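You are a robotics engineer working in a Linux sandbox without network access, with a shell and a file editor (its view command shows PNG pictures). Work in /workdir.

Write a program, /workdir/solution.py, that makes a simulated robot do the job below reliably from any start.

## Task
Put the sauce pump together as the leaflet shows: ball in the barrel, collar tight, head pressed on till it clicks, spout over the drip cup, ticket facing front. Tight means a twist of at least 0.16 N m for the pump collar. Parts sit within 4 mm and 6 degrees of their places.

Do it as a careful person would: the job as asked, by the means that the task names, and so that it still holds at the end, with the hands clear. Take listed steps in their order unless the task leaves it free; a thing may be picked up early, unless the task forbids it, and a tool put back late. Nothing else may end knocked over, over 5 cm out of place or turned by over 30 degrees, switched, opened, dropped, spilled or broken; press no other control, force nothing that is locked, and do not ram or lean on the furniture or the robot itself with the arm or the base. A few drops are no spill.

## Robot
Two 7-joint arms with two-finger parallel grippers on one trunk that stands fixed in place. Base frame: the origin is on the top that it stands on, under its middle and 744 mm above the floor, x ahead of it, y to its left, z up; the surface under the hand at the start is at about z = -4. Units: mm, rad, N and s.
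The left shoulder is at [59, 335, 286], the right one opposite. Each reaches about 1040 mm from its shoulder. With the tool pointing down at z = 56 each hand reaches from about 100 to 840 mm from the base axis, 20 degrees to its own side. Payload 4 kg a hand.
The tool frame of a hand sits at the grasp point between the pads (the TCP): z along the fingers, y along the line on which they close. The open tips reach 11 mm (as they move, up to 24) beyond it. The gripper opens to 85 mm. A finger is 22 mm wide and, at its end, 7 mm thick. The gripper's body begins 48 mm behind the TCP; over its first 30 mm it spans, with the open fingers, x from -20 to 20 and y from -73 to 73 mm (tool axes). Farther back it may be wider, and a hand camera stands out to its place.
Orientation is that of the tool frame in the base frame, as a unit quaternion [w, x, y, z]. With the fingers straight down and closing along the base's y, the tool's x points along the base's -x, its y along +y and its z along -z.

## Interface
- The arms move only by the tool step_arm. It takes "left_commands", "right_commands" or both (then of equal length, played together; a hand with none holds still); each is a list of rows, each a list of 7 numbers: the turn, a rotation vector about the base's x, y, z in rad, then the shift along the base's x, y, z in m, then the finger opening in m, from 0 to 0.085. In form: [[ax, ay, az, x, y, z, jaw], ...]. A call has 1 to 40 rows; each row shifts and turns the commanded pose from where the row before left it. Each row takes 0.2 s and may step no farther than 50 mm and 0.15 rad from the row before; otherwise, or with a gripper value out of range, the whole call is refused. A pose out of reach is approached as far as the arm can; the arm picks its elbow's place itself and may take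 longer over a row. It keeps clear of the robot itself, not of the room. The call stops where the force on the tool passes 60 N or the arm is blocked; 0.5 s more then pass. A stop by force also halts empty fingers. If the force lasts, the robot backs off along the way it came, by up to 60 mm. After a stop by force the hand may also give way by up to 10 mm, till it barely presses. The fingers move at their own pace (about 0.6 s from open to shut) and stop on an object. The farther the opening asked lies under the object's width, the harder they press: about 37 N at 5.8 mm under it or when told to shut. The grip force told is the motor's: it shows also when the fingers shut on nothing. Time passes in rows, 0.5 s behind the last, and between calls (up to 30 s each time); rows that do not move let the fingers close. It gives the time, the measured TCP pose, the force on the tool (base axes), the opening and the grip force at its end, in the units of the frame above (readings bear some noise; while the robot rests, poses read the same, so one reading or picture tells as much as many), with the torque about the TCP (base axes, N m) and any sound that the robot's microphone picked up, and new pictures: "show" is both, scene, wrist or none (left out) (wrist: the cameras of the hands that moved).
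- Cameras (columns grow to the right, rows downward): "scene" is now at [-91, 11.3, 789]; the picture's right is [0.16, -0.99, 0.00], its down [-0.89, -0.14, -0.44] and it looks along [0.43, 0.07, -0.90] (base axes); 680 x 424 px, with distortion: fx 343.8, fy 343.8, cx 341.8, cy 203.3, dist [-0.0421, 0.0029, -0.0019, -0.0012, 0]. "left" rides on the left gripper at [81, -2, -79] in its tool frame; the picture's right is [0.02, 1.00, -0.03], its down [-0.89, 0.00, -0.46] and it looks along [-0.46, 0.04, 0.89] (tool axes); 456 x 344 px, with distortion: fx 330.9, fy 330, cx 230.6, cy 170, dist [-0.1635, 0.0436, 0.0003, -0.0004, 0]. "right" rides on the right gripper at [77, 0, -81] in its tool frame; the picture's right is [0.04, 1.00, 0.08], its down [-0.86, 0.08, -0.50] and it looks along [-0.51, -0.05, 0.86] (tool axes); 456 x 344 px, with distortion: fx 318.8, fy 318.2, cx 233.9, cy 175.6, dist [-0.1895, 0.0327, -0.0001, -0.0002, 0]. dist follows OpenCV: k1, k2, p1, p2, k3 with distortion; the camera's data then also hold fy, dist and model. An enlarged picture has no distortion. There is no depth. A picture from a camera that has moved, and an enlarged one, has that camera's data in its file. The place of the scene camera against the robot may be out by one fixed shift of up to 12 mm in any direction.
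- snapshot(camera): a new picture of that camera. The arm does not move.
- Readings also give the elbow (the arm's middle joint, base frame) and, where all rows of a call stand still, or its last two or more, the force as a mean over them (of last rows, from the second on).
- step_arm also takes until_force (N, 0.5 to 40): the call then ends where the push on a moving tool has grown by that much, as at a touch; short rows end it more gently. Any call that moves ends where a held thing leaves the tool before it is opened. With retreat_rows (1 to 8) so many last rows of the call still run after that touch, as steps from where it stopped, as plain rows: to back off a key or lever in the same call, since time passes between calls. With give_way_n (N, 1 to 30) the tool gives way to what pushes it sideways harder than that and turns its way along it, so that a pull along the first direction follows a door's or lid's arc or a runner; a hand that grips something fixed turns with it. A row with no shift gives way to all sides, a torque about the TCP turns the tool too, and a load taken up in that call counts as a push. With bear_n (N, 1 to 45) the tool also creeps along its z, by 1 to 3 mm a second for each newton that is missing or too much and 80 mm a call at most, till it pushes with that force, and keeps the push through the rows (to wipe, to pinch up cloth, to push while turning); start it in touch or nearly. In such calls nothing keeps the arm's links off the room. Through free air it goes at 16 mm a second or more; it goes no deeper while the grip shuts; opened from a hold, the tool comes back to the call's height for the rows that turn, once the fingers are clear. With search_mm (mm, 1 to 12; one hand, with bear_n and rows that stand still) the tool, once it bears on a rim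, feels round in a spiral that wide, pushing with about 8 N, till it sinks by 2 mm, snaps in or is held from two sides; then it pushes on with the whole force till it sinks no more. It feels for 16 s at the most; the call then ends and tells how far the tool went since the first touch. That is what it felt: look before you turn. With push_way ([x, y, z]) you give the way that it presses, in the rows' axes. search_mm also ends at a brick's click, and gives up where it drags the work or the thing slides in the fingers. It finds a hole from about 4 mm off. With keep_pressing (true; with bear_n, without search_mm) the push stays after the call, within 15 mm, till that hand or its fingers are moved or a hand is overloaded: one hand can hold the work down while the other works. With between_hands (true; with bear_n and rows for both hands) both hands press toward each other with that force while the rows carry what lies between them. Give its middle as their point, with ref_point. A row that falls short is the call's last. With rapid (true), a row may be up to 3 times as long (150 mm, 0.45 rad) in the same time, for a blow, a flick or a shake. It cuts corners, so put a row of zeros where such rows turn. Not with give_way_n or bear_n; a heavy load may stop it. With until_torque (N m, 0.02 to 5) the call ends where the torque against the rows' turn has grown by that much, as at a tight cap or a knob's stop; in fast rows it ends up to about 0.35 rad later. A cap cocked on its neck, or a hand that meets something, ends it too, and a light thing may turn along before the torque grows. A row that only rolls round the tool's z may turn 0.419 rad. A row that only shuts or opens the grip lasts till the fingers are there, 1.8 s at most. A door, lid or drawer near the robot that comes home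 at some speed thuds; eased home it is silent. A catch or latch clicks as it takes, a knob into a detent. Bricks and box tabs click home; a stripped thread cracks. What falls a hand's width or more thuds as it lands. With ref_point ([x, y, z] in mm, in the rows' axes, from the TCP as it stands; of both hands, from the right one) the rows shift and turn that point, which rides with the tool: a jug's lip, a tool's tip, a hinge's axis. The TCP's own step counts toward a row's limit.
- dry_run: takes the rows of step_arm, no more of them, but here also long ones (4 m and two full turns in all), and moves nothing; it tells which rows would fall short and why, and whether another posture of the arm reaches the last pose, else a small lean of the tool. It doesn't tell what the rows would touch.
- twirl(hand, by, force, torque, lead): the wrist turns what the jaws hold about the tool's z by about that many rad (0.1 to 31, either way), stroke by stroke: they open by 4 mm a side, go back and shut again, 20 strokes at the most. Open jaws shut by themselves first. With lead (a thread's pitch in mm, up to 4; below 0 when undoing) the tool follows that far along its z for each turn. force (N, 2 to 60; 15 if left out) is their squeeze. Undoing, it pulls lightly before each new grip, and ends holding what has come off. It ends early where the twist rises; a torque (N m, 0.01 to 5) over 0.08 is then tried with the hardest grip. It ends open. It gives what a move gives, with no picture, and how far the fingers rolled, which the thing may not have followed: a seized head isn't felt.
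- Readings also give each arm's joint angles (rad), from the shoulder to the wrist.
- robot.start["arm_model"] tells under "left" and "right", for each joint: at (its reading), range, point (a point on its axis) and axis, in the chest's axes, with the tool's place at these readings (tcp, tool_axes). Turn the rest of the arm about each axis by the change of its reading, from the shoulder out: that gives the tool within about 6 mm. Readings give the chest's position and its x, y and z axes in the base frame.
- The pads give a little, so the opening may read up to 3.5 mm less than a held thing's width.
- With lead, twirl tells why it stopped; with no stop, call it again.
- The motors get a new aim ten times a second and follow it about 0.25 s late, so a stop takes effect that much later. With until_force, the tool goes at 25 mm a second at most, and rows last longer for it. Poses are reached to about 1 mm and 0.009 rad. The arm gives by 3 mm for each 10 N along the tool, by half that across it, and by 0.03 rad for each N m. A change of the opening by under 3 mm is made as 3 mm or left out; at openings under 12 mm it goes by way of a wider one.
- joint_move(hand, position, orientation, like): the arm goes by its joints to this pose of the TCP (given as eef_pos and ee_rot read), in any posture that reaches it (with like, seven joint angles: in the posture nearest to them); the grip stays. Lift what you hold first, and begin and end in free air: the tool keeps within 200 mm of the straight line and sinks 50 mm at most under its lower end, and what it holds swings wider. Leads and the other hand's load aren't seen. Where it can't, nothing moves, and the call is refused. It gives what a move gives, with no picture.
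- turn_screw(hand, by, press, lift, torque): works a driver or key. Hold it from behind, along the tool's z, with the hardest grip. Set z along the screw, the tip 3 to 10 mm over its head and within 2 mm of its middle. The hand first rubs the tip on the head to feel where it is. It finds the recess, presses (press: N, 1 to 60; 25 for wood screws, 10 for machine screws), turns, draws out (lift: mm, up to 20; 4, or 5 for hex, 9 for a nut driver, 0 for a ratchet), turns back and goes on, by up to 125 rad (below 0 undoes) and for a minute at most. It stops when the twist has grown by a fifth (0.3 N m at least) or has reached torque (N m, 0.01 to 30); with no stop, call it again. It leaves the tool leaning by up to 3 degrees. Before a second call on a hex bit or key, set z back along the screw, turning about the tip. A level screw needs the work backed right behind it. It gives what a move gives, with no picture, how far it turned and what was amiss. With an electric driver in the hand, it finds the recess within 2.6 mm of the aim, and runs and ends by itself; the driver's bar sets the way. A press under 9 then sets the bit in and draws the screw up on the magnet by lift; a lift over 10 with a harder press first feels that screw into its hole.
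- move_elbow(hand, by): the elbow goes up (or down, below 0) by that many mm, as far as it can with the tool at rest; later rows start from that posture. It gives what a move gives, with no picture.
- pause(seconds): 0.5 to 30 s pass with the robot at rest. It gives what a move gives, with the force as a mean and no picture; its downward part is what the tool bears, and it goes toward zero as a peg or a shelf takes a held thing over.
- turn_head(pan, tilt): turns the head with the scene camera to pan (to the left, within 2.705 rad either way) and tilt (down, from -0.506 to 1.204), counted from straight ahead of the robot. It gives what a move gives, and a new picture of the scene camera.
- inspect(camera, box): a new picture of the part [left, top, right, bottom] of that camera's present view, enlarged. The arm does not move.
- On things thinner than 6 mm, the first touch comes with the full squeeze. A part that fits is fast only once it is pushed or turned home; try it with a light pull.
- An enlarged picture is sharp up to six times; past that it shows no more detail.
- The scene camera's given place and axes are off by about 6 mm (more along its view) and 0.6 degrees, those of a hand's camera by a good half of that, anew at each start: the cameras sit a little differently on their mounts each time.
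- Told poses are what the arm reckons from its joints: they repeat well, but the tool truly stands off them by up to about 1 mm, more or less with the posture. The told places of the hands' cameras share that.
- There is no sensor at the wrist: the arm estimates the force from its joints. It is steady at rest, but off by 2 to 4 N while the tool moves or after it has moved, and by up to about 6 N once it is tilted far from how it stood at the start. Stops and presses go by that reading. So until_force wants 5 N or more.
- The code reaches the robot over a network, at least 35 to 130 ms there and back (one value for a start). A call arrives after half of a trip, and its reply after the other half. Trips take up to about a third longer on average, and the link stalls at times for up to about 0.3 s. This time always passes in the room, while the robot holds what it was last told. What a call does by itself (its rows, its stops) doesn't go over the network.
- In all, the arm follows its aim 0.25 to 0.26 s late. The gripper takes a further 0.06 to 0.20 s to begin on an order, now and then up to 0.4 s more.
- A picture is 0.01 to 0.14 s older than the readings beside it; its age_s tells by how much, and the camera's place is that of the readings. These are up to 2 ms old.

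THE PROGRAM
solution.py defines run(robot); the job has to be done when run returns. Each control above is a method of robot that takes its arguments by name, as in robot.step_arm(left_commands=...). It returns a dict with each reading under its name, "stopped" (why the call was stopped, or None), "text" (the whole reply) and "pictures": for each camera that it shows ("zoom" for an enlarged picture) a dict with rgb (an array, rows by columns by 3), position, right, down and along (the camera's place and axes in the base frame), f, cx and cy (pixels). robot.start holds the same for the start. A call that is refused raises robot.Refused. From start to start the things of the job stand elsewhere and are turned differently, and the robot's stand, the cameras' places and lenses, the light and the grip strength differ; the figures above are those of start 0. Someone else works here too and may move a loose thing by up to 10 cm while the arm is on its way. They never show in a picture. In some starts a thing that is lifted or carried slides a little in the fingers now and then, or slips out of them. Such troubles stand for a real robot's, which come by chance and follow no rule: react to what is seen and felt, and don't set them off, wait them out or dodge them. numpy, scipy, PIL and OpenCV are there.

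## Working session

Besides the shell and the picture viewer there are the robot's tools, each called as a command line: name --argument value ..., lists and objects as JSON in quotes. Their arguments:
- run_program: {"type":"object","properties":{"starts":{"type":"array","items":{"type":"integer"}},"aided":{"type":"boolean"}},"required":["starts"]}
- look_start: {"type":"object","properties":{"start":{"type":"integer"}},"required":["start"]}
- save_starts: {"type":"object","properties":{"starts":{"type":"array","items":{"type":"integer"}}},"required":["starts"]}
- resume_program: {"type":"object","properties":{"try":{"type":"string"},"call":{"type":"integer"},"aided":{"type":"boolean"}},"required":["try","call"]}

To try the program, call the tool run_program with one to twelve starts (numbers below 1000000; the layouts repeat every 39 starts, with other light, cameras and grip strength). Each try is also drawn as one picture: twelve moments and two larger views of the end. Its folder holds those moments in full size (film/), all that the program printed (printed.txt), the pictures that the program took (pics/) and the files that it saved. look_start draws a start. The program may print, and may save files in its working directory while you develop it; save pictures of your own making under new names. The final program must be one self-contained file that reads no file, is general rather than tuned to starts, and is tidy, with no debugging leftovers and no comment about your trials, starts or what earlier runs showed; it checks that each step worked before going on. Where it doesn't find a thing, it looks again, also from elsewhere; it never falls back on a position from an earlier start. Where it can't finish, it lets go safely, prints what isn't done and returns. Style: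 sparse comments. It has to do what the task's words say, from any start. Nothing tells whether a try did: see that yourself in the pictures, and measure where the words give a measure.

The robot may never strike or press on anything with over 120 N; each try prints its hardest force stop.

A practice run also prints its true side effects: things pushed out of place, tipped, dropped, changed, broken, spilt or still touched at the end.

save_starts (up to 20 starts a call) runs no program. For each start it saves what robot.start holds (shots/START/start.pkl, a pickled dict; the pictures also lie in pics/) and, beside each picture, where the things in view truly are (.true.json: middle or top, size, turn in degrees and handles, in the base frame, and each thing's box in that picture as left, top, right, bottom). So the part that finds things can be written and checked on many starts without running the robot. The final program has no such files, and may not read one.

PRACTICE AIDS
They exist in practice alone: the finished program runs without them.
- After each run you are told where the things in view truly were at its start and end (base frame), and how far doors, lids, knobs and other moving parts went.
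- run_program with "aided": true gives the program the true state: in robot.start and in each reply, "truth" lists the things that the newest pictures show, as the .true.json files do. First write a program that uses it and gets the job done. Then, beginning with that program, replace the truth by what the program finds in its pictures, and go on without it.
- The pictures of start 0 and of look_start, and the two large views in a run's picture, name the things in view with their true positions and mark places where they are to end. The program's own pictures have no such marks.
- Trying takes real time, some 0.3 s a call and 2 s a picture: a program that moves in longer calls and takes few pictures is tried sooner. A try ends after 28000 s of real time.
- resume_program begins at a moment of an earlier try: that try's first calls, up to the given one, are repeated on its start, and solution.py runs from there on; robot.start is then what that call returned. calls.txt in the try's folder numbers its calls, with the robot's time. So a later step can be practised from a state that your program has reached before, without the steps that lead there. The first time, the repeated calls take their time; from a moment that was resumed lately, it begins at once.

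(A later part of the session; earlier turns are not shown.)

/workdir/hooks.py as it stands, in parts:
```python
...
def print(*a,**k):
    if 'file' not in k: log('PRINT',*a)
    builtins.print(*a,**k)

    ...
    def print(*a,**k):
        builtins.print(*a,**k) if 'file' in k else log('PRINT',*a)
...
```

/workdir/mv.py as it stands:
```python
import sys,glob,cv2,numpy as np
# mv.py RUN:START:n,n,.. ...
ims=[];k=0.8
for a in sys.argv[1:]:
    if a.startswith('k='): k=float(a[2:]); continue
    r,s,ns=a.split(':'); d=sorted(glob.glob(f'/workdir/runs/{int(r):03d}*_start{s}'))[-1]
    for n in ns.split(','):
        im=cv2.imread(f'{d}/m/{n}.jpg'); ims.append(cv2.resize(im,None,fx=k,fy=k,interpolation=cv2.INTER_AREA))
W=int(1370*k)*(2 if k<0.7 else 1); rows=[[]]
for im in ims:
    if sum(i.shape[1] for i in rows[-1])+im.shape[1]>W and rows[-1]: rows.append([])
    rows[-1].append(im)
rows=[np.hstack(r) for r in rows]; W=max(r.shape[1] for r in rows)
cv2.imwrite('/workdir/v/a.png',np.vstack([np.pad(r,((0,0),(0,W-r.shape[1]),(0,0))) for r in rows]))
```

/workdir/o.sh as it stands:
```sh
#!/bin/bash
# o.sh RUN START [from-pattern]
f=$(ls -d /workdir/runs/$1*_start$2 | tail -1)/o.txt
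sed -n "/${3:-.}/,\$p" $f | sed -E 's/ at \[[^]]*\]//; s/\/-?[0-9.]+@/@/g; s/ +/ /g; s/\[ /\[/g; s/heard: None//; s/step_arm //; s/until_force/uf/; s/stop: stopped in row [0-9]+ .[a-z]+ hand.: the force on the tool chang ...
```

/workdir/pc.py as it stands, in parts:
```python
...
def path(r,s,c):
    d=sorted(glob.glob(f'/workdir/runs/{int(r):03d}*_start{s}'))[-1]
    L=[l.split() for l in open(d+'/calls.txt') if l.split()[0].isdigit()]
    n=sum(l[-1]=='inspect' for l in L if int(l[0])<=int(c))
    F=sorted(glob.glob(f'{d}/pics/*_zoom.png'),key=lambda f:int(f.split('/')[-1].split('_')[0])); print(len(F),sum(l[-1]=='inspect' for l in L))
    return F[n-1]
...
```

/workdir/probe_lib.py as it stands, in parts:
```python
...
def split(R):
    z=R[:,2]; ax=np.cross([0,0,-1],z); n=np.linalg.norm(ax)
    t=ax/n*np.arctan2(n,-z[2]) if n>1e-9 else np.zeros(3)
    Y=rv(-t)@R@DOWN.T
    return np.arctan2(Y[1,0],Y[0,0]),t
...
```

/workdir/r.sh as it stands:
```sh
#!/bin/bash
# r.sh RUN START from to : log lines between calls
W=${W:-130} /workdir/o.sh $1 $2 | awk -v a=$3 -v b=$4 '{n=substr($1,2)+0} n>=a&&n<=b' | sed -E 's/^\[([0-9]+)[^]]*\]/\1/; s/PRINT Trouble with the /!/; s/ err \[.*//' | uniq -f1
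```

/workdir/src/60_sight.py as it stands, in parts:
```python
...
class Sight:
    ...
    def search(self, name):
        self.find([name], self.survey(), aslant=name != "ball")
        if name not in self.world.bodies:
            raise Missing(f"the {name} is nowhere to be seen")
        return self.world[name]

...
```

```bash
cd /workdir && ./r.sh 040 80 150 225 | cut -c1-260 | head -70; grep -n "^\(18[0-9]\|19[0-9]\|20[0-9]\|21[0-9]\) " runs/040_start80/texts.txt | cut -c1-60 | head -5; python3 - <<'EOF'
import re
t=open('/workdir/runs/040_start80/texts.txt').read()
parts=re.split(r'\n(?=\d+ (?:step_arm|inspect|dry_run|joint_move|twirl|turn_head) )',t)
for p in parts:
    n=int(p.split()[0])
    if 158<=n<=225 and p.split()[1] in('step_arm','joint_move'):
        a=re.search(r'left_joint angles: (.*)',p); e=re.search(r'left_eef_pos: (.*)',p); el=re.search(r'left_elbow: (.*)',p)
        print(n,p.split()[1],e and e.group(1),a and a.group(1),el and el.group(1))
EOF
```

```text
150 left {'uf': 8.0} pos [360.1, 143.7, 93.5] F [1.2, -0.9, 0.2] open 16.8 stop: 
153 DRY left hand would fall short: row 8, 9 (row 8: joint 1 at its end (1 is at the shoulder); short by 16.0 mm and 0
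154 DRY left hand would fall short: row 9, 10, 11 (row 9: joint 1 at its end (1 is at the shoulder); short by 9.0 mm a
155 DRY left hand would fall short: row 11, 12 (row 11: joint 1 at its end (1 is at the shoulder); short by 31.0 mm an
156 DRY left hand would fall short: row 13, 14, 15 (row 13: joint 1 at its end (1 is at the shoulder); short by 21.0 m
157 DROP pot [379.2 155. 153.4]
157 !pot: dropped on purpose.
161 m24 pot 0.07 s0.00@0.9 l-0.05@0.2 r0.08@0.7 tilt 1.3
181 m25 pot 0.85 s0.86@1.0 l0.83@1.0 r0.91@0.9 tilt 0.2
181 miss pot 178.6 -5.1 9.0
190 plan pot 0.1r left cost 2.3 grip 0.4 tilt 0 roll 0.7
196 m26 pot 0.83 s0.90@0.9 l0.78@0.9 r0.88@0.8 tilt 0.6
198 left {'uf': 8.0} pos [410.0, 87.0, 93.0] F [0.4, -2.6, 2.3] open 16.8 stop: 
201 DRY left hand would fall short: row 5, 6, 7, 8 (row 5: joint 1 at its end (1 is at the shoulder); short by 11.0 mm
202 DRY left hand would fall short: row 6, 7, 8, 9, 11 (row 6: joint 1 at its end (1 is at the shoulder); short by 9.0
203 DRY left hand would fall short: row 7, 8, 9, 10, 12 (row 7: joint 1 at its end (1 is at the shoulder); short by 8.
204 DRY left hand would fall short: row 8, 9, 10, 11, 15 (row 8: joint 1 at its end (1 is at the shoulder); short by 9
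206 !pot: there is no clear way for the left hand.
208 DRY left hand would fall short: row 1, 2, 3, 4, 5, 6, 7, 8, 9, 10, 11, 12 (row 1: joint 1 at its end (1 is at the 
209 DRY left hand would fall short: row 1, 2, 3, 4, 5, 6, 7, 8, 9, 10, 11, 12, 13 (row 1: joint 1, 6 at its end (1 is 
210 DRY left hand would fall short: row 1, 2, 3, 4, 5, 6, 7, 8, 9, 10, 11, 12, 13, 14 (row 1: joint 1, 6 at its end (1
211 DRY left hand would fall short: row 1, 4, 5, 6, 7, 8, 9, 10, 11, 12, 13, 14, 15 (row 1: joint 1, 6 at its end (1 i
212 !pot: there is no clear way for the left hand.
217 m27 pot 0.84 s0.86@0.7 l0.80@0.6 r0.86@0.8 tilt 0.5
217 slide [-0.8 0.1 4.1] [-0.4 0. -0. ]
221 m28 pot 0.85 s0.87@0.8 l0.83@0.6 r0.85@0.8 tilt 0.7
221 slide [-0.3 -0.7 0. ] [0.1 -0. 0.1]
223 left {'uf': 6.0} pos [411.3, 85.4, 97.8] F [-0.1, -0.2, 3.8] open 2.9 TOUCH 
223 GAP 0.8884654896279045
225 miss pot 177.9 -3.7 9.5
747:180 inspect {'camera': 'left', 'box': [232.5640670610357
748:181 inspect {'camera': 'right', 'box': [181.456219668453
749:182 inspect {'camera': 'scene', 'box': [214.933302189756
750:183 inspect {'camera': 'scene', 'box': [363.732826962451
751:184 inspect {'camera': 'scene', 'box': [378.678907995308
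158 step_arm [379.2, 154.9, 153.3] [2.826, -0.553, 2.044, 2.035, 0.634, 0.941, -0.84] [269.9, 383.0, 646.9]
163 step_arm [378.6, 155.2, 363.0] [2.553, -0.304, 1.744, 1.58, 0.312, 1.515, -0.536] [167.0, 386.2, 688.9]
164 step_arm [379.1, 155.1, 363.0] [2.555, -0.307, 1.745, 1.578, 0.314, 1.515, -0.538] [168.0, 386.1, 689.1]
165 step_arm [229.9, 600.2, 350.3] [1.262, -0.429, 2.222, 1.471, 0.0, 1.772, -0.768] [22.9, 497.2, 670.0]
192 step_arm [230.2, 600.2, 350.2] [1.264, -0.429, 2.22, 1.471, 0.002, 1.772, -0.768] [22.9, 497.2, 670.0]
193 step_arm [408.8, 87.7, 132.5] [3.058, -0.684, 2.149, 1.874, 0.702, 0.97, -1.367] [322.2, 336.9, 615.1]
197 step_arm [410.0, 86.8, 133.4] [3.06, -0.695, 2.138, 1.864, 0.714, 0.991, -1.379] [324.9, 337.1, 613.0]
198 step_arm [410.0, 87.0, 93.0] [3.058, -0.81, 2.108, 1.908, 0.874, 0.96, -1.515] [360.9, 340.0, 580.1]
199 step_arm [410.0, 87.1, 92.9] [3.056, -0.81, 2.108, 1.909, 0.874, 0.956, -1.515] [360.9, 340.7, 579.8]
200 step_arm [409.5, 86.9, 133.3] [3.014, -0.75, 2.033, 1.868, 0.794, 1.045, -1.459] [342.1, 351.1, 597.0]
205 step_arm [409.6, 87.3, 463.2] [3.044, -0.496, 1.81, 1.033, 0.527, 1.932, -1.14] [254.9, 336.0, 659.1]
206 step_arm [409.7, 87.3, 463.0] [3.042, -0.496, 1.81, 1.035, 0.527, 1.932, -1.14] [254.9, 336.0, 659.1]
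207 step_arm [409.7, 87.3, 463.0] [3.042, -0.496, 1.81, 1.035, 0.527, 1.932, -1.14] [254.9, 336.0, 659.1]
212 step_arm [409.7, 87.3, 463.0] [3.042, -0.496, 1.81, 1.035, 0.527, 1.932, -1.14] [254.9, 336.0, 659.1]
213 step_arm [409.7, 87.3, 463.0] [3.042, -0.496, 1.81, 1.035, 0.527, 1.932, -1.14] [254.9, 336.0, 659.1]
214 step_arm [409.3, 87.1, 141.3] [3.016, -0.737, 2.026, 1.854, 0.775, 1.068, -1.445] [337.8, 351.1, 600.9]
218 step_arm [410.5, 86.4, 145.0] [3.016, -0.733, 2.023, 1.843, 0.77, 1.082, -1.44] [337.0, 349.9, 601.9]
222 step_arm [410.5, 86.5, 144.8] [3.021, -0.735, 2.026, 1.841, 0.771, 1.086, -1.442] [337.1, 348.8, 602.0]
223 step_arm [411.3, 85.4, 97.8] [3.058, -0.819, 2.084, 1.888, 0.88, 0.998, -1.524] [363.0, 340.8, 578.1]
224 step_arm [411.1, 86.3, 97.9] [3.056, -0.817, 2.082, 1.892, 0.88, 0.998, -1.525] [363.0, 340.8, 578.1]
225 step_arm [410.4, 85.6, 135.7] [3.025, -0.756, 2.028, 1.852, 0.796, 1.07, -1.464] [344.0, 348.9, 596.0]
```

```bash
cd /workdir && grep -n "m4[0-7] \|DROP\|PRINT" runs/040_start79/o.txt | cut -c1-200; python3 mv.py k=0.8 040:79:41,43,44
```

```text
29:[133 141s 219r] DROP pot [349.3 113.9 237.3]
30:[133 141s 219r] PRINT Trouble with the pot: dropped on purpose.
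49:[241 237s 389r] PRINT Trouble with the pot: neither hand can get there.
54:[253 237s 412r] PRINT Trouble with the pot: neither hand can get there.
59:[265 237s 432r] PRINT Trouble with the pot: neither hand can get there.
64:[277 237s 455r] PRINT Trouble with the pot: neither hand can get there.
71:[300 296s 496r] DROP cup [ 213.1 -112.9   90. ]
72:[300 296s 496r] PRINT Trouble with the cup: dropped on purpose.
74:[324 309s 524r] m40 cup 0.66 s0.86/0.89@1.0 l0.46/0.78@1.0 r0.80/0.85@1.0 at [ 184.3 -146.6    6.9] tilt 0.3 err [ 0.3  1.4 -0.1]
75:[327 309s 526r] m41 cup 0.28 s0.68/0.68@0.8 l-0.01/-0.01@0.7 r0.64/0.75@0.7 at [246.9  30.   -3.2] tilt 0.5 err [ 62.9 178.  -10.2]
78:[344 330s 550r] m42 cup 0.76 l0.75/0.75@0.9 r0.82/0.86@0.9 at [ 183.4 -145.9    6.9] tilt 0.4 err [-0.6  2.1 -0.1]
80:[353 339s 563r] m43 cup 0.22 s0.00/0.00@0.0 l0.08/0.60@0.8 r0.48/0.66@0.7 at [246.5  31.7  29.2] tilt 0.5 err [-1.5  0.7  1.2]
81:[356 339s 566r] m44 cup 0.19 s0.00/0.00@0.0 l0.09/0.60@0.8 r0.41/0.59@0.7 at [246.5  32.2  29.1] tilt 0.4 err [-1.5  1.2  1.1]
82:[356 339s 566r] PRINT Trouble with the cup: the cup is not seen in the fingers.
83:[361 343s 573r] m45 cup 0.21 s0.00/0.00@0.0 l0.08/0.57@0.8 r0.47/0.65@0.7 at [246.4  31.9  28.9] tilt 0.6 err [-1.6  0.9  0.9]
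84:[364 343s 577r] m46 cup 0.19 s0.00/0.00@0.0 l0.09/0.61@0.8 r0.41/0.59@0.7 at [246.5  32.3  29.6] tilt 0.9 err [-1.5  1.3  1.6]
85:[364 343s 577r] PRINT Trouble with the cup: the cup is not seen in the fingers.
86:[369 348s 584r] m47 cup 0.52 l0.50/0.65@1.0 r0.77/0.83@0.5 at [ 185.5 -145.9   62.9] tilt 0.5 err [0.5 0.1 3.9]
106:[414 398s 667r] PRINT Trouble with the cup: the cup is not seen in the fingers.
109:[422 402s 676r] PRINT Trouble with the cup: the cup is not seen in the fingers.
129:[461 458s 756r] PRINT Trouble with the ticket: neither hand can get there.
134:[472 458s 766r] PRINT Trouble with the ticket: neither hand can get there.
139:[483 458s 776r] PRINT Trouble with the ticket: neither hand can get there.
144:[494 458s 786r] PRINT Trouble with the ticket: neither hand can get there.
```

View /workdir/v/a.png

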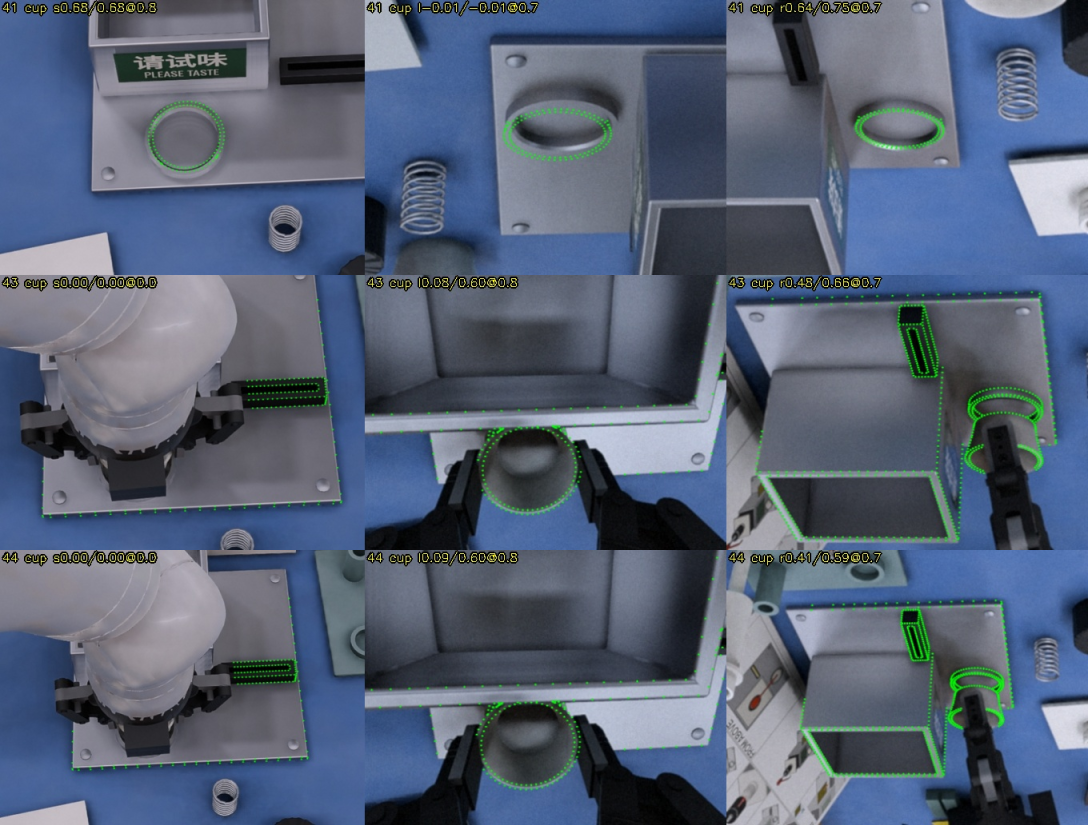

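```bash
cd /workdir && cat src/30_vision*
```

```text
# ---------------------------------------------------------------- pictures and model fitting

class Lens:
    """One of the robot's cameras, with the correction found for its told pose and its colour casts so far."""

    def __init__(self, name, data):
        self.name, self.data, self.fix, self.casts = name, data, HERE, []
        self.size = np.array(data["rgb"].shape[1::-1])

    def pixels(self, at, points):
        """Pixels of points in the plain, distorted picture taken from the pose at."""
        local = apply(inverse(at), points)
        flat = local[:, :2] / np.maximum(local[:, 2:], 1.0)
        flat *= np.minimum(1, 1.4 / np.maximum(norm(flat), 1e-6))[:, None]
        data, square = self.data, np.sum(flat ** 2, 1, keepdims=True)
        k1, k2 = data.get("dist", (0, 0))[:2]
        bent = flat * (1 + k1 * square + k2 * square ** 2)
        return bent * (data["f"], data.get("fy", data["f"])) + (data["cx"], data["cy"])

    def covers(self, at, points, border=4):
        pixels = self.pixels(at, points)
        return np.all((pixels > border) & (pixels < self.size - border), 1)


def told_pose(data):
    axes = np.column_stack([data["right"], data["down"], data["along"]])
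    return pose(data["position"], Rotation.from_matrix(axes).as_matrix())


def stitched(overview, tiles):
    """Lays sharp tiles over an overview from the same viewpoint, in the overview's colours."""
    gain = np.median([tile["f"] for tile in tiles]) / overview["f"]
    image = cv2.resize(overview["rgb"], None, fx=gain, fy=gain, interpolation=cv2.INTER_CUBIC)
    whole = dict(overview, rgb=image, **{key: overview[key] * gain for key in ("f", "cx", "cy")})
    for tile in tiles:
        scale = whole["f"] / tile["f"]
        corner = np.array([whole[key] - scale * tile[key] for key in ("cx", "cy")])
        low = np.maximum(corner + 2, 0).astype(int)
        high = np.minimum(corner + scale * np.array(tile["rgb"].shape[1::-1]) - 1, image.shape[1::-1]).astype(int)
        warp = np.c_[scale * np.eye(2), corner - low + (scale - 1) / 2]
        sharp = cv2.warpAffine(tile["rgb"], warp, (high - low).tolist(), flags=cv2.INTER_CUBIC)
        patch = image[low[1]:high[1], low[0]:high[0]]
        wanted, present = (cv2.blur(part.astype(np.float32), (121, 121)) + 1 for part in (patch, sharp))
        patch[:] = np.clip(sharp * wanted / present + 0.5, 0, 255)
    return whole


def sample(image, pixels):
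    flat = pixels.reshape(len(pixels), -1, 2).astype(np.float32)
    values = cv2.remap(image, flat, None, cv2.INTER_LINEAR, borderMode=cv2.BORDER_REPLICATE)
    return values.reshape(pixels.shape[:-1] + image.shape[2:]).astype(np.float32)


def slopes(planes, smoothing, blur):
    """The local means of the products xx, xy and yy of the slopes in some image planes."""
    sums = np.zeros((3, *planes[0].shape), np.float32)
    for plane in planes:
        plane = cv2.GaussianBlur(plane.astype(np.float32), (0, 0), smoothing)
        gx, gy = (cv2.Sobel(plane, cv2.CV_32F, dx, 1 - dx, scale=1 / 8) for dx in (1, 0))
        for total, a, b in zip(sums, (gx, gx, gy), (gx, gy, gy)):
            cv2.accumulateProduct(a, b, total)
    for total in sums:
        cv2.GaussianBlur(total / len(planes), (0, 0), blur, total)
    return sums


def edge_field(image, blur, floor=2.0):
    """Edge direction as a doubled-angle vector whose length tends to 1 on clear edges, packed in bytes."""
    xx, xy, yy = slopes(cv2.split(image), 0.8, blur)
    total = (xx + yy + floor ** 2 / max(blur, 1)) / 127
    return cv2.merge([(part / total + 128.5).astype(np.uint8) for part in (xx - yy, 2 * xy)])


def doubled(normals):
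    return np.c_[normals[:, 0] ** 2 - normals[:, 1] ** 2, 2 * normals[:, 0] * normals[:, 1]]


def ramp(values, zero, one):
    return np.clip((values - zero) / (one - zero), 0, 1)


def speckle(light, density):
    """How much the brightness changes each mm, in the direction where it changes least."""
    xx, xy, yy = slopes([light], max(0.7 * density - 0.6, 0.1), 1.5 * density)
    return np.sqrt(np.abs((xx + yy) / 2 - np.hypot((xx - yy) / 2, xy))) * float(density)


def paint_rules(image, density, casts):
    """For each paint, a function that maps how well each pixel matches it.

    Colours are taken relative to the blue table and to the grey things in the same picture.
    """
    red, green, blue = (np.log(cv2.GaussianBlur(plane + np.float32(8), (0, 0), 0.8)) for plane in cv2.split(image))
    warm, tint, light = red - blue, green - (red + blue) / 2, (red + green + blue) / 3

    def typical(values, where, otherwise):
        values = values[::4, ::4][where[::4, ::4]]
        return float(np.median(values)) if len(values) > 50 else otherwise

    table = warm < -0.2
    light -= typical(light, table, light.mean())
    grey = (np.abs(warm - 0.07) < 0.15) & (np.abs(tint) < 0.09) & (light > 0)
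    casts.append((typical(warm, grey, 0.05), typical(tint, grey, 0.0)))
    usual, leeway = np.median(casts, 0), np.array([0.04, 0.01])
    cast = np.clip(casts[-1], usual - leeway, usual + leeway)
    warm -= cast[0]
    tint -= cast[1]
    blueness = typical(warm, table, -0.45)
    cool = warm / blueness

    def slope():
        return tint / np.maximum(warm, 0.1)

    return {
        "table": lambda: ramp(cool, 0.5, 0.7) * ramp(cool, 2.0, 1.6) * ramp(light, -1.1, -0.7),
        "white": lambda: ramp(np.abs(cool + 0.15), 0.65, 0.4) * ramp(tint + 0.1 * cool, 0.08, 0.04) * ramp(light, -0.7, -0.25),
        "paper": lambda: ramp(np.abs(cool), 0.4, 0.2),
        "steel": lambda: ramp(np.abs(cool - 0.1), 0.55, 0.3) * ramp(tint, 0.08, 0.04) * ramp(light, -1.2, -0.7),
        "black": lambda: ramp(light, -0.15, -0.6) * ramp(warm, 0.4, 0.2),
        "blue": lambda: ramp(warm - max(blueness, -0.7), -0.1, -0.3),
        "green": lambda: ramp(np.abs(cool - 0.45), 0.42, 0.25) * ramp(tint, 0.03, 0.07),
        "brown": lambda: ramp(warm, 0.2, 0.4) * ramp(np.abs(slope() - 0.12), 0.22, 0.15),
        "yellow": lambda: ramp(warm, 0.15, 0.35) * ramp(slope(), 0.22, 0.3),
        "red": lambda: ramp(warm, 0.25, 0.5) * ramp(slope() - 0.08 * warm, -0.05, -0.12),
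        "mirror": lambda: np.full_like(light, 0.7),
        "chrome": lambda: ramp(cool, 1.1, 0.7) * ramp(speckle(light, density), 0.02, 0.07),
        "wire": lambda: ramp(np.abs(cool), 1.0, 0.6) * ramp(speckle(light, density), 0.015, 0.045) * ramp(light, -1, -0.6),
    }


class Picture:
    """An enlarged, distortion-free picture and the bodies known to be in the way."""

    def __init__(self, data, lens, robot=(), subjects=None, focus=None):
        self.image = data["rgb"]
        self.size = np.array(self.image.shape[1::-1])
        self.f, self.centre = data["f"], np.array([data["cx"], data["cy"]]) - 0.5
        self.told, self.lens = told_pose(data), lens
        self.offset, self.slack = np.zeros(3), 1.0
        self.robot, self.screens = list(robot), list(robot)
        self.subjects, self._fields, self._paints = subjects, {}, {}
        self.focus = self.on_level(self.size / 2, 0) if focus is None else focus

    @property
    def at(self):
        return shifted(self.told @ self.lens.fix, self.offset)

    @property
    def eye(self):
        return self.at[:3, 3]

    def project(self, points):
        local = apply(inverse(self.at), points)
        return local[..., :2] / np.maximum(local[..., 2:], 1.0) * self.f + self.centre

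    def rays(self, pixels):
        flat = (np.asarray(pixels) - self.centre) / self.f
        return unit(np.concatenate([flat, np.ones_like(flat[..., :1])], -1)) @ self.at[:3, :3].T

    def on_level(self, pixels, z):
        ways = self.rays(pixels)
        return self.eye + ways * (z - self.eye[2]) / np.minimum(ways[..., 2:], -0.05)

    def inside(self, pixels, border=3):
        return np.all((pixels > border) & (pixels < self.size - 1 - border), -1)

    def density(self, point):
        """Pixels per mm at a point."""
        return self.f / max(apply(inverse(self.at), point)[2], 1.0)

    def alignment(self, pixels, normals, blur):
        """How well the picture's edges follow an outline. Each column of pixels is one place for it."""
        blur = 2 ** (round(2 * np.log2(max(blur, 0.7))) / 2)
        if blur not in self._fields:
            self._fields[blur] = edge_field(self.image, blur)
        return np.einsum("psk,pk->s", sample(self._fields[blur], pixels) - 128, doubled(normals)) / (127 * len(pixels))

    @cached_property
    def rules(self):
        return paint_rules(self.image, self.density(self.focus), self.lens.casts)

    def paint(self, name):
        if name not in self._paints:
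            self._paints = dict(list(self._paints.items())[-2:])
            self._paints[name] = self.rules[name]()
        return self._paints[name]

    def shows(self, body):
        return self.subjects is None or body.name in self.subjects

    def others(self, body):
        return [b for b in self.screens if b.name != body.name]

    def outline(self, body, berth=0.0):
        """Visible edge points of a body, berth mm clear of what stands before it, with pixels and normals."""
        points, ways = body.edges(self.eye)
        pixels = self.project(points)
        along = self.project(points + 0.1 * ways) - pixels
        keep = self.inside(pixels) & (norm(along) > 0.02 * self.density(points.mean(0)))
        keep[keep] = in_sight(points[keep], self.eye, [body] + self.others(body))
        aside = berth * unit(np.cross(ways, points - self.eye))
        for beside in (points + aside, points - aside) if berth else ():
            keep[keep] = in_sight(beside[keep], self.eye, self.others(body), 8)
        return points[keep], pixels[keep], unit(along[keep])[:, ::-1] * (1, -1)

    def patches(self, body):
        """Pixels at which a body should show, and its paints there."""
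        corners = self.project(body.corners)
        low, high = np.maximum(corners.min(0), 0), np.minimum(corners.max(0), self.size - 1)
        pixels = low + np.stack(np.meshgrid(*[np.linspace(0.02, 0.98, 22)] * 2), -1).reshape(-1, 2) * (high - low)
        ways = self.rays(pixels)
        hits = body.hits(self.eye, ways)
        keep = self.inside(pixels, 0) & (hits.min(0) < ray_lengths(self.others(body), self.eye, ways))
        return pixels[keep], np.array([s.paint for s in body.solids])[hits.argmin(0)[keep]]

    def best_shift(self, body, span, blur, coloured=0.0):
        """The picture shift within span mm that matches the body best, and its score with colours given a weight."""
        points, pixels, normals = self.outline(body)
        if len(points) < 12:
            return np.zeros(2), 0.0
        density, skip = self.density(points.mean(0)), len(points) // 150 + 1
        step = max(blur * density, 1.0)
        run = steps(span * density, step)
        shifts = np.stack(np.meshgrid(run, run), -1).reshape(-1, 2)
        scores = self.alignment(pixels[::skip, None] + shifts, normals[::skip], 0.7 * step)
        if coloured:
            pixels, paints = self.patches(body)
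            matches = [sample(self.paint(paint), pixels[paints == paint][::2, None] + shifts)
                       for paint in self.rules if paint in paints]
            scores *= 1 + coloured * (np.vstack(matches).mean(0) - 1) if matches else 0
        return shifts[scores.argmax()], scores.max()

    def blank(self, image, body, grow=0):
        """Zeroes the pixels of an image that a body covers."""
        for solid in body.solids:
            points = body.point(apply(solid.at, solid.skin(40)))
            points = points[apply(inverse(self.at), points)[:, 2] > 40]
            if len(points):
                hull = cv2.convexHull(self.project(points).astype(np.int32))
                cv2.fillConvexPoly(image, hull, 0)
                cv2.polylines(image, [hull], True, 0, 1 + 2 * grow)

    def share_seen(self, body):
        points = body.edges(self.eye)[0]
        return len(self.outline(body)[0]) / max(in_sight(points, self.eye, [body]).sum(), 1)

    def score(self, body, blur=0.6, coloured=0.0):
        return self.best_shift(body, 0, blur, coloured)[1]

    def edge_offsets(self, pixels, normals, width):
        """Distance along each normal to the likeliest edge within about width pixels."""
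        half = int(np.ceil(2 * width)) + 4
        run = np.arange(-half, half + 1)
        along = normals[:, ::-1] * (1, -1)
        spots = (pixels[:, None, None] + run[:, None, None] * normals[:, None, None]
                 + np.array([-2.0, -1, 0, 1, 2])[:, None] * along[:, None, None])
        profile = sample(self.image, spots).mean(2)
        slope = 2 * (profile[:, 3:-1] - profile[:, 1:-3]) + profile[:, 4:] - profile[:, :-4]
        slope = norm(slope) / (8 * np.sqrt(3))
        before, peak, after, run = slope[:, :-2], slope[:, 1:-1], slope[:, 2:], run[3:-3]
        strength = peak ** 2 / (peak ** 2 + 2.5 ** 2)
        merit = strength * peak ** 0.3 * np.exp(-0.5 * (run / width) ** 2)
        merit *= (peak >= before) & (peak > after)
        best = np.arange(len(pixels)), merit.argmax(1)
        curve = np.maximum(2 * peak[best] - before[best] - after[best], 1e-6)
        offsets = run[best[1]] + np.clip(0.5 * (after[best] - before[best]) / curve, -0.5, 0.5)
        return offsets, strength[best] * (merit[best] > 0)

    def leverage(self, points, pixels, normals):
        """Pixels moved along the normals for each mm that the points move."""
        depth = apply(inverse(self.at), points)[:, 2:]
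        sideways = np.sum((pixels - self.centre) * normals, 1, keepdims=True)
        return np.c_[self.f * normals, -sideways] / depth @ self.at[:3, :3].T


def steps(half, step):
    return np.arange(-int(half / step), int(half / step) + 1) * step


def weights_of(pictures, body):
    weights = np.array([picture.share_seen(body) ** 2 * min(picture.density(body.middle), 4) for picture in pictures])
    return weights / max(weights.sum(), 1e-6)


def best_place(pictures, body, frame, spans, twist, step=1.25):
    """Tries shifts along a frame's axes and turns about one of them, for the best outline in all pictures."""
    lever = norm(np.cross(apply(inverse(frame), body.corners), unit(twist))).max()
    turns = steps(norm(twist), 1.5 * step / max(lever, 1))
    shifts = np.array(list(itertools.product(*(steps(span, step) for span in spans)))) @ frame[:3, :3].T
    bodies = [body.moved(frame @ pose(R=turn(unit(twist) * angle)) @ inverse(frame) @ body.at) for angle in turns]
    scores = -0.2 * np.abs(turns)[:, None] - 0.005 * norm(shifts)
    for picture, weight in zip(pictures, weights_of(pictures, body)):
        blur = 0.6 * step * picture.density(body.middle)
        for row, turned in zip(scores, bodies) if weight > 0.02 else ():
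            points, _, normals = (values[::len(values) // 90 + 1] for values in picture.outline(turned))
            if len(points) >= 12:
                row += weight * picture.alignment(picture.project(points[:, None] + shifts), normals, blur)
    row, column = np.unravel_index(scores.argmax(), scores.shape)
    return body.moved(shifted(bodies[row].at, shifts[column]))


class Estimate:
    """A body being fitted. Shift and twist tell how far it may be off along and about the frame's axes."""

    def __init__(self, body, shift, twist, size=0.004, frame=None):
        self.prior = self.body = body
        self.frame = pose(body.origin) if frame is None else frame
        self.spread = np.r_[np.ones(3) * shift, np.ones(3) * twist, size] + 1e-5

    def set(self, values):
        change = self.frame @ pose(values[:3], turn(values[3:6])) @ inverse(self.frame)
        grown = self.prior.resized(self.prior.scale * (1 + values[6]), self.frame[:3, 3])
        self.body = grown.moved(change @ grown.at)

    def columns(self, points, leverage):
        axes, pivot = self.frame[:3, :3], apply(self.body.at @ inverse(self.prior.at), self.frame[:3, 3])
        growth = np.sum(leverage * (points - pivot), 1)
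        return np.c_[leverage @ axes, np.cross(points - pivot, leverage) @ axes, growth]


def fit(pictures, estimates, span=4.0, width=1.5, finest=0.3, lenses=()):
    """Moves the estimates, and corrects the given lenses, till outlines lie on the pictures' edges.

    Outlines are first shifted as a whole by up to span mm; single edges are sought within width mm.
    """
    spreads = ([e.spread for e in estimates] + [np.repeat([6, 0.01], 3)] * len(lenses)
               + [np.full(3, p.slack) for p in pictures])
    ends = np.cumsum([len(spread) for spread in spreads])
    slots = {id(thing): slice(end - len(spread), end)
             for thing, spread, end in zip([*estimates, *lenses, *pictures], spreads, ends)}
    stiffness, values = np.concatenate(spreads) ** -2.0, np.zeros(ends[-1])
    for lens in lenses:
        values[slots[id(lens)]] = np.r_[lens.fix[:3, 3], rotvec_of(lens.fix[:3, :3])]
    for picture in pictures:
        values[slots[id(picture)]] = picture.offset
    for span, width in zip((span, span / 3, 0, 0, 0, 0), np.geomspace(width, finest, 6)):
        rows, offsets, weights = [np.zeros((0, len(values)))], [[]], [[]]
        fitted = [e.body for e in estimates]
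        for picture in pictures:
            picture.screens = [b for b in picture.screens if b.name not in [f.name for f in fitted]] + fitted
        for picture, estimate in itertools.product(pictures, estimates):
            points, pixels, normals = picture.outline(estimate.body, 1.5 * width) if picture.shows(estimate.body) else [()] * 3
            if len(points) < 12:
                continue
            density = picture.density(points.mean(0))
            loose = span and estimate.spread[:3].max() > 1 or span and lenses
            shift, score = picture.best_shift(estimate.body, span, width / 2) if loose else (np.zeros(2), 1)
            offset, strength = picture.edge_offsets(pixels + shift, normals, max(width * density, 1.0))
            leverage, row = picture.leverage(points, pixels, normals), np.zeros((len(points), len(values)))
            row[:, slots[id(estimate)]] = estimate.columns(points, leverage)
            row[:, slots[id(picture)]] = -leverage
            if picture.lens in lenses:
                moment, axes = np.cross(points - picture.eye, leverage), picture.at[:3, :3]
                row[:, slots[id(picture.lens)]] = -np.c_[leverage @ axes, moment @ axes]
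            noise = np.hypot(0.4, 0.15 * density)
            rows.append(row / noise)
            offsets.append((offset + normals @ shift) / noise)
            weights.append(strength * min(1, 60 / len(points)) * np.clip(3 * score - 0.5, 0, 1))
        rows, offsets, weights = np.vstack(rows), np.concatenate(offsets), np.concatenate(weights)
        step = np.zeros(len(values))
        for softness in np.array((20, 8, 3, 1.5, 1) if span else (1.5, 1, 1)) * 3.5 * width:
            trust = weights / (1 + ((offsets - rows @ step) / softness) ** 2)
            step = np.linalg.solve(rows.T @ (rows * trust[:, None]) + np.diag(stiffness),
                                   rows.T @ (trust * offsets) - stiffness * values)
        values += step
        for estimate in estimates:
            estimate.set(values[slots[id(estimate)]])
        for lens in lenses:
            lens.fix = pose(values[slots[id(lens)]][:3], turn(values[slots[id(lens)]][3:]))
        for picture in pictures:
            picture.offset = values[slots[id(picture)]].copy()
    return [e.body for e in estimates]
```

```bash
cd /workdir && sed -n 200,222p runs/040_start80/calls.txt | cut -c1-250; python3 - <<'EOF'
import re,glob
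def seq(d,side):
    t=open(d+'/texts.txt').read()
    parts=re.split(r'\n(?=\d+ (?:step_arm|inspect|dry_run|joint_move|twirl|turn_head) )',t)
    for p in parts:
        if p.split()[1] in('step_arm','joint_move','turn_head'):
            a=re.search(side+r'_joint angles: (.*)',p); e=re.search(side+r'_eef_pos: (.*)',p); el=re.search(side+r'_elbow: (.*)',p)
            if a: yield int(p.split()[0]),p.split()[1],eval(e.group(1)),eval(a.group(1)),eval(el.group(1))
last=None
for r in seq('runs/040_start80','left'):
    if r[0]<156 and r[3]!=last: print(r)
    last=r[3]
for d in sorted(glob.glob('runs/03[89]_*')+glob.glob('runs/040_*')):
    import os
    if not os.path.isdir(d): continue
    out=[]
    for side in('left','right'):
        s=list(seq(d,side)); 
        out.append(f"{side[0]} q1 {min(r[3][0] for r in s):5.2f}..{max(r[3][0] for r in s):5.2f} q2min {min(r[3][1] for r in s):5.2f} q3 {min(r[3][2] for r in s):5.2f}..{max(r[3][2] for r in s):5.2f} jm {sum(r[1]=='joint_move' for r in s)}")
    print(d[5:],*out,'DRY',open(d+'/o.txt').read().count('DRY'))
EOF
```

```text
200 162.9 s step_arm
201 163.0 s dry_run
202 163.1 s dry_run
203 163.1 s dry_run
204 163.2 s dry_run
205 166.2 s step_arm
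206 167.2 s step_arm
207 168.4 s step_arm
208 168.5 s dry_run
209 168.6 s dry_run
210 168.7 s dry_run
211 168.8 s dry_run
212 169.8 s step_arm
213 171.0 s step_arm
214 176.1 s step_arm
215 176.2 s inspect
216 176.3 s inspect
217 176.3 s inspect
218 178.3 s step_arm
219 178.3 s inspect
220 178.4 s inspect
221 178.5 s inspect
222 180.3 s step_arm
(1, 'turn_head', [536.9, -84.8, 281.5], [0.717, 0.86, 0.012, 0.611, -0.01, 1.669, 2.431], [304.0, 124.1, 560.0])
(5, 'step_arm', [251.4, 599.0, 348.8], [-0.536, 0.435, 1.014, 1.47, -0.475, 1.92, -0.096], [212.0, 430.1, 665.0])
(6, 'step_arm', [229.7, 600.2, 348.9], [-0.562, 0.438, 1.049, 1.485, -0.452, 1.932, -0.154], [209.9, 435.2, 665.1])
(26, 'step_arm', [325.8, -31.1, 248.2], [1.262, 0.421, 0.576, 1.581, -0.333, 1.246, -1.122], [118.9, 164.8, 668.9])
(29, 'step_arm', [278.0, -80.3, 408.0], [1.283, 0.175, 0.265, 1.375, -0.07, 1.349, 0.073], [87.0, 259.7, 700.1])
(32, 'step_arm', [206.8, -105.3, 248.4], [1.309, 0.424, 0.007, 1.513, 0.094, 1.232, 1.354], [110.1, 164.0, 669.0])
(35, 'step_arm', [229.8, 599.2, 348.3], [-0.492, 0.497, 1.178, 1.475, -0.469, 1.976, -0.01], [236.9, 434.9, 653.0])
(36, 'step_arm', [229.8, 600.2, 350.1], [-0.499, 0.492, 1.157, 1.463, -0.459, 1.977, -0.028], [235.0, 436.2, 653.8])
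(46, 'step_arm', [230.0, 600.2, 350.1], [-0.501, 0.492, 1.157, 1.463, -0.459, 1.977, -0.028], [235.0, 436.2, 653.8])
(49, 'step_arm', [230.1, 600.0, 350.0], [-0.499, 0.492, 1.155, 1.463, -0.459, 1.977, -0.03], [235.0, 436.2, 653.8])
(106, 'step_arm', [281.6, -220.6, 185.9], [1.389, 0.538, 0.314, 1.655, -0.33, 0.585, 0.293], [105.1, 118.0, 646.0])
(112, 'step_arm', [314.5, -4.3, 317.2], [1.342, 0.058, 0.463, 1.82, -0.052, 0.965, 0.08], [72.0, 304.7, 705.9])
(121, 'step_arm', [229.8, 475.5, 317.0], [0.667, -0.529, 0.843, 2.037, 0.372, 1.431, 0.283], [-99.0, 464.8, 651.0])
(129, 'step_arm', [375.8, 304.1, 195.1], [1.772, -0.75, 1.541, 2.162, 0.475, 0.902, 0.958], [127.1, 604.0, 598.0])
(144, 'step_arm', [375.9, 304.4, 195.0], [1.77, -0.75, 1.541, 2.162, 0.475, 0.901, 0.956], [127.1, 604.0, 598.0])
(145, 'step_arm', [359.8, 143.3, 132.6], [2.944, -0.518, 2.18, 2.098, 0.595, 0.819, -0.846], [263.0, 355.2, 653.9])
(149, 'step_arm', [359.9, 143.2, 134.0], [2.951, -0.517, 2.182, 2.093, 0.597, 0.831, -0.85], [262.2, 352.9, 654.1])
(150, 'step_arm', [360.1, 143.7, 93.5], [2.988, -0.627, 2.206, 2.142, 0.775, 0.759, -1.014], [302.0, 352.1, 630.1])
(151, 'step_arm', [360.1, 143.8, 93.7], [2.985, -0.627, 2.204, 2.142, 0.773, 0.756, -1.012], [302.0, 353.1, 630.2])
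(152, 'step_arm', [359.7, 143.6, 134.0], [2.902, -0.559, 2.089, 2.094, 0.665, 0.867, -0.929], [276.1, 366.9, 645.1])
038_start10 l q1 -0.93.. 0.84 q2min -0.33 q3 -0.49.. 0.94 jm 0 r q1 -0.55.. 1.31 q2min  0.31 q3  0.01.. 1.16 jm 0 DRY 0
038_start12 l q1 -1.32.. 1.13 q2min -0.13 q3 -1.10.. 0.57 jm 0 r q1 -0.93.. 1.32 q2min  0.26 q3 -0.69.. 0.58 jm 0 DRY 0
038_start15 l q1 -1.05.. 1.23 q2min -0.03 q3 -1.03.. 1.09 jm 1 r q1 -0.77.. 3.02 q2min -0.55 q3 -0.54.. 2.55 jm 1 DRY 4
038_start16 l q1 -0.81.. 1.89 q2min -0.59 q3 -0.43.. 1.19 jm 0 r q1 -0.69.. 1.83 q2min -0.19 q3 -0.30.. 1.21 jm 0 DRY 0
038_start17 l q1 -1.57.. 0.85 q2min -0.29 q3 -0.99.. 0.50 jm 0 r q1 -1.38.. 1.42 q2min -0.13 q3 -1.22.. 0.88 jm 0 DRY 0
038_start18 l q1 -0.91.. 1.25 q2min -0.20 q3 -0.47.. 1.15 jm 0 r q1 -0.82.. 1.86 q2min  0.26 q3 -0.36.. 1.17 jm 0 DRY 0
038_start19 l q1 -0.89.. 1.73 q2min -0.18 q3 -0.85.. 1.41 jm 0 r q1 -0.70.. 1.71 q2min  0.16 q3 -0.38.. 0.99 jm 0 DRY 0
038_start4 l q1 -0.94.. 1.85 q2min -0.31 q3 -0.86.. 1.22 jm 0 r q1 -1.05.. 0.84 q2min -0.26 q3 -0.39.. 1.02 jm 0 DRY 0
039_start20 l q1 -1.11.. 1.19 q2min -0.09 q3 -1.64.. 0.67 jm 0 r q1 -0.58.. 1.58 q2min  0.23 q3 -0.21.. 1.18 jm 0 DRY 0
039_start21 l q1 -1.25.. 0.98 q2min -0.20 q3 -1.64.. 0.38 jm 0 r q1 -1.02.. 1.29 q2min  0.32 q3 -0.55.. 0.65 jm 0 DRY 0
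039_start22 l q1 -1.40.. 1.06 q2min -0.18 q3 -1.17.. 0.99 jm 0 r q1 -0.63.. 1.55 q2min  0.33 q3 -0.24.. 1.18 jm 0 DRY 0
039_start23 l q1 -1.35.. 0.92 q2min -0.16 q3 -1.73.. 0.32 jm 0 r q1 -0.91.. 1.41 q2min  0.16 q3 -0.70.. 0.89 jm 0 DRY 0
039_start24 l q1 -1.13.. 1.30 q2min -0.30 q3 -1.32.. 0.77 jm 0 r q1 -0.93.. 2.17 q2min -0.05 q3 -0.27.. 1.28 jm 0 DRY 0
039_start25 l q1 -0.65.. 1.77 q2min -0.25 q3  0.00.. 1.15 jm 0 r q1 -1.24.. 0.96 q2min -0.26 q3 -1.07.. 0.83 jm 0 DRY 0
039_start26 l q1 -1.33.. 1.80 q2min -0.60 q3 -1.05.. 1.89 jm 1 r q1 -1.07.. 1.45 q2min -0.29 q3 -0.83.. 0.92 jm 1 DRY 4
039_start49 l q1 -1.00.. 3.06 q2min -1.19 q3 -1.22.. 2.57 jm 1 r q1 -0.61.. 1.61 q2min  0.30 q3 -0.08.. 1.16 jm 1 DRY 7
040_start78 l q1 -0.92.. 0.59 q2min -0.29 q3 -0.42.. 1.01 jm 0 r q1 -0.52.. 1.68 q2min  0.29 q3 -0.03.. 1.17 jm 0 DRY 0
040_start79 l q1 -0.60.. 1.88 q2min -1.36 q3 -0.27.. 1.16 jm 1 r q1 -1.11.. 3.05 q2min -0.68 q3 -0.49.. 2.53 jm 1 DRY 4
040_start80 l q1 -1.14.. 3.06 q2min -0.82 q3 -0.85.. 2.22 jm 1 r q1 -1.10.. 1.11 q2min -0.11 q3 -0.82.. 0.59 jm 1 DRY 24
040_start83 l q1 -1.50.. 1.74 q2min -0.03 q3 -1.52.. 0.47 jm 0 r q1 -1.26.. 1.78 q2min -0.11 q3 -1.04.. 0.68 jm 0 DRY 0
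040_start87 l q1 -1.24.. 1.30 q2min -0.07 q3 -1.27.. 0.92 jm 0 r q1 -1.92.. 1.25 q2min  0.05 q3 -1.61.. 0.89 jm 0 DRY 0
040_start92 l q1 -0.88.. 2.79 q2min -0.61 q3 -0.24.. 2.53 jm 0 r q1 -2.08.. 1.38 q2min  0.15 q3 -2.30.. 0.97 jm 0 DRY 0
040_start94 l q1 -1.57.. 2.43 q2min -1.49 q3 -1.28.. 2.28 jm 1 r q1 -1.58.. 2.26 q2min -0.23 q3 -1.17.. 1.22 jm 1 DRY 4
040_start97 l q1 -1.26.. 2.15 q2min -0.74 q3 -1.13.. 2.28 jm 0 r q1 -1.65.. 1.55 q2min -0.23 q3 -1.35.. 0.88 jm 0 DRY 3
```

```bash
cd /workdir && cat > solution.py <<'EOF'
import numpy as np
def run(robot):
    r=robot.pause(seconds=0.5)
    print(r['left_joint angles'],r['left_eef_pos'],r['left_ee_rot'])
    def tr(name,**k):
        try:
            x=getattr(robot,name)(**k); print(name,k,'OK',x['left_joint angles'],x['left_elbow'],x['left_eef_pos'],x['t'],x['text'][:200].split('\n')[0]); return x
        except robot.Refused as e: print(name,k,'REFUSED',e)
    p=r['left_eef_pos']; q=r['left_ee_rot']
    tr('joint_move',hand='left',position=p,orientation=q,like=[0.6,0.4,0,1.3,0,1.4,-1.0])
    tr('joint_move',hand='left',position=p,orientation=q,like=[1.6,0.4,1.0,1.3,0,1.4,-1.0])
    tr('move_elbow',hand='left',by=100)
    tr('move_elbow',hand='left',by=-60)
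    tr('joint_move',hand='left',position=p,orientation=q,like=[0.6,0.4,0,1.3,0,1.4,-1.0])
    tr('joint_move',hand='left',position=[350,0,463],orientation=q)
    tr('joint_move',hand='left',position=[350,0,463],orientation=q,like=[0.6,0.4,0,1.3,0,1.4,-1.0])
    tr('move_elbow',hand='left',by=100)
    raise SystemExit
EOF
```

```text
(no output)
```

resume_program --try "040_start80" --call 206

```text
start 80: the program ran to its end; ended at 172 s after 9 calls; force stops 0; side effects: pump pot is still touched; picture: runs/041_start80/film.png
truly, at the start (base frame, mm): square sauce pot middle [347.0, 99.0, 40.0], turned -106.0 degrees; sauce pot lid middle [131.0, 195.0, 5.0], turned 149.0 degrees; pump barrel middle [427.0, -222.0, 59.0], turned -99.0 degrees; pump spring middle [115.0, -72.0, 8.0], turned 66.0 degrees; pump plunger middle [411.0, -380.0, 24.0], turned -164.0 degrees; drip cup middle [176.0, -322.0, 4.0], turned 105.0 degrees; oyster sauce ticket middle [368.0, 256.0, 18.0], turned 142.0 degrees; pump collar middle [91.0, -220.0, 6.0], turned -105.0 degrees; pump head middle [269.0, -406.0, 4.0], turned -83.0 degrees; leaflet middle [575.0, -99.0, 124.0], turned -95.0 degrees; tasting cups carton middle [549.0, -517.0, 98.0], turned -76.0 degrees; draining board middle [355.0, -243.0, 13.0], turned -124.0 degrees
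truly, at the end (base frame, mm): square sauce pot middle [403.0, 134.0, 411.0], turned -82.0 degrees; sauce pot lid middle [131.0, 195.0, 5.0], turned 149.0 degrees; pump barrel middle [427.0, -222.0, 59.0], turned -99.0 degrees; valve ball middle [288.0, -265.0, 3.0], turned 107.0 degrees; pump spring middle [115.0, -72.0, 8.0], turned 66.0 degrees; pump plunger middle [411.0, -380.0, 24.0], turned -164.0 degrees; drip cup middle [176.0, -322.0, 4.0], turned 105.0 degrees; oyster sauce ticket middle [368.0, 256.0, 18.0], turned 142.0 degrees; pump collar middle [91.0, -220.0, 6.0], turned -105.0 degrees; pump head middle [269.0, -406.0, 4.0], turned -83.0 degrees; tasting cups carton middle [549.0, -517.0, 98.0], turned -76.0 degrees
[3.042, -0.496, 1.81, 1.035, 0.527, 1.932, -1.14] [410.0, 87.3, 462.8] [-0.002, 0.998, 0.069, 0.003]
joint_move {'hand': 'left', 'position': [410.0, 87.3, 462.8], 'orientation': [-0.002, 0.998, 0.069, 0.003], 'like': [0.6, 0.4, 0, 1.3, 0, 1.4, -1.0]} REFUSED it found no way there; nothing moved
joint_move {'hand': 'left', 'position': [410.0, 87.3, 462.8], 'orientation': [-0.002, 0.998, 0.069, 0.003], 'like': [1.6, 0.4, 1.0, 1.3, 0, 1.4, -1.0]} REFUSED it found no way there; nothing moved
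move_elbow {'hand': 'left', 'by': 100} OK [3.042, -0.496, 1.81, 1.035, 0.527, 1.932, -1.14] [255.0, 336.2, 659.1] [410.0, 87.3, 462.8] 169.2 t: 169.2
move_elbow {'hand': 'left', 'by': -60} OK [3.035, -0.648, 1.477, 1.035, 0.75, 2.047, -1.323] [309.1, 344.9, 625.4] [410.0, 87.4, 462.7] 170.7 t: 170.7
joint_move {'hand': 'left', 'position': [410.0, 87.3, 462.8], 'orientation': [-0.002, 0.998, 0.069, 0.003], 'like': [0.6, 0.4, 0, 1.3, 0, 1.4, -1.0]} REFUSED it found no way there; nothing moved
joint_move {'hand': 'left', 'position': [350, 0, 463], 'orientation': [-0.002, 0.998, 0.069, 0.003]} REFUSED it found no way there; nothing moved
joint_move {'hand': 'left', 'position': [350, 0, 463], 'orientation': [-0.002, 0.998, 0.069, 0.003], 'like': [0.6, 0.4, 0, 1.3, 0, 1.4, -1.0]} REFUSED it found no way there; nothing moved
move_elbow {'hand': 'left', 'by': 100} OK [3.047, -0.485, 1.838, 1.035, 0.51, 1.925, -1.126] [251.1, 335.0, 661.1] [409.9, 87.2, 462.9] 172.4 t: 172.4
```

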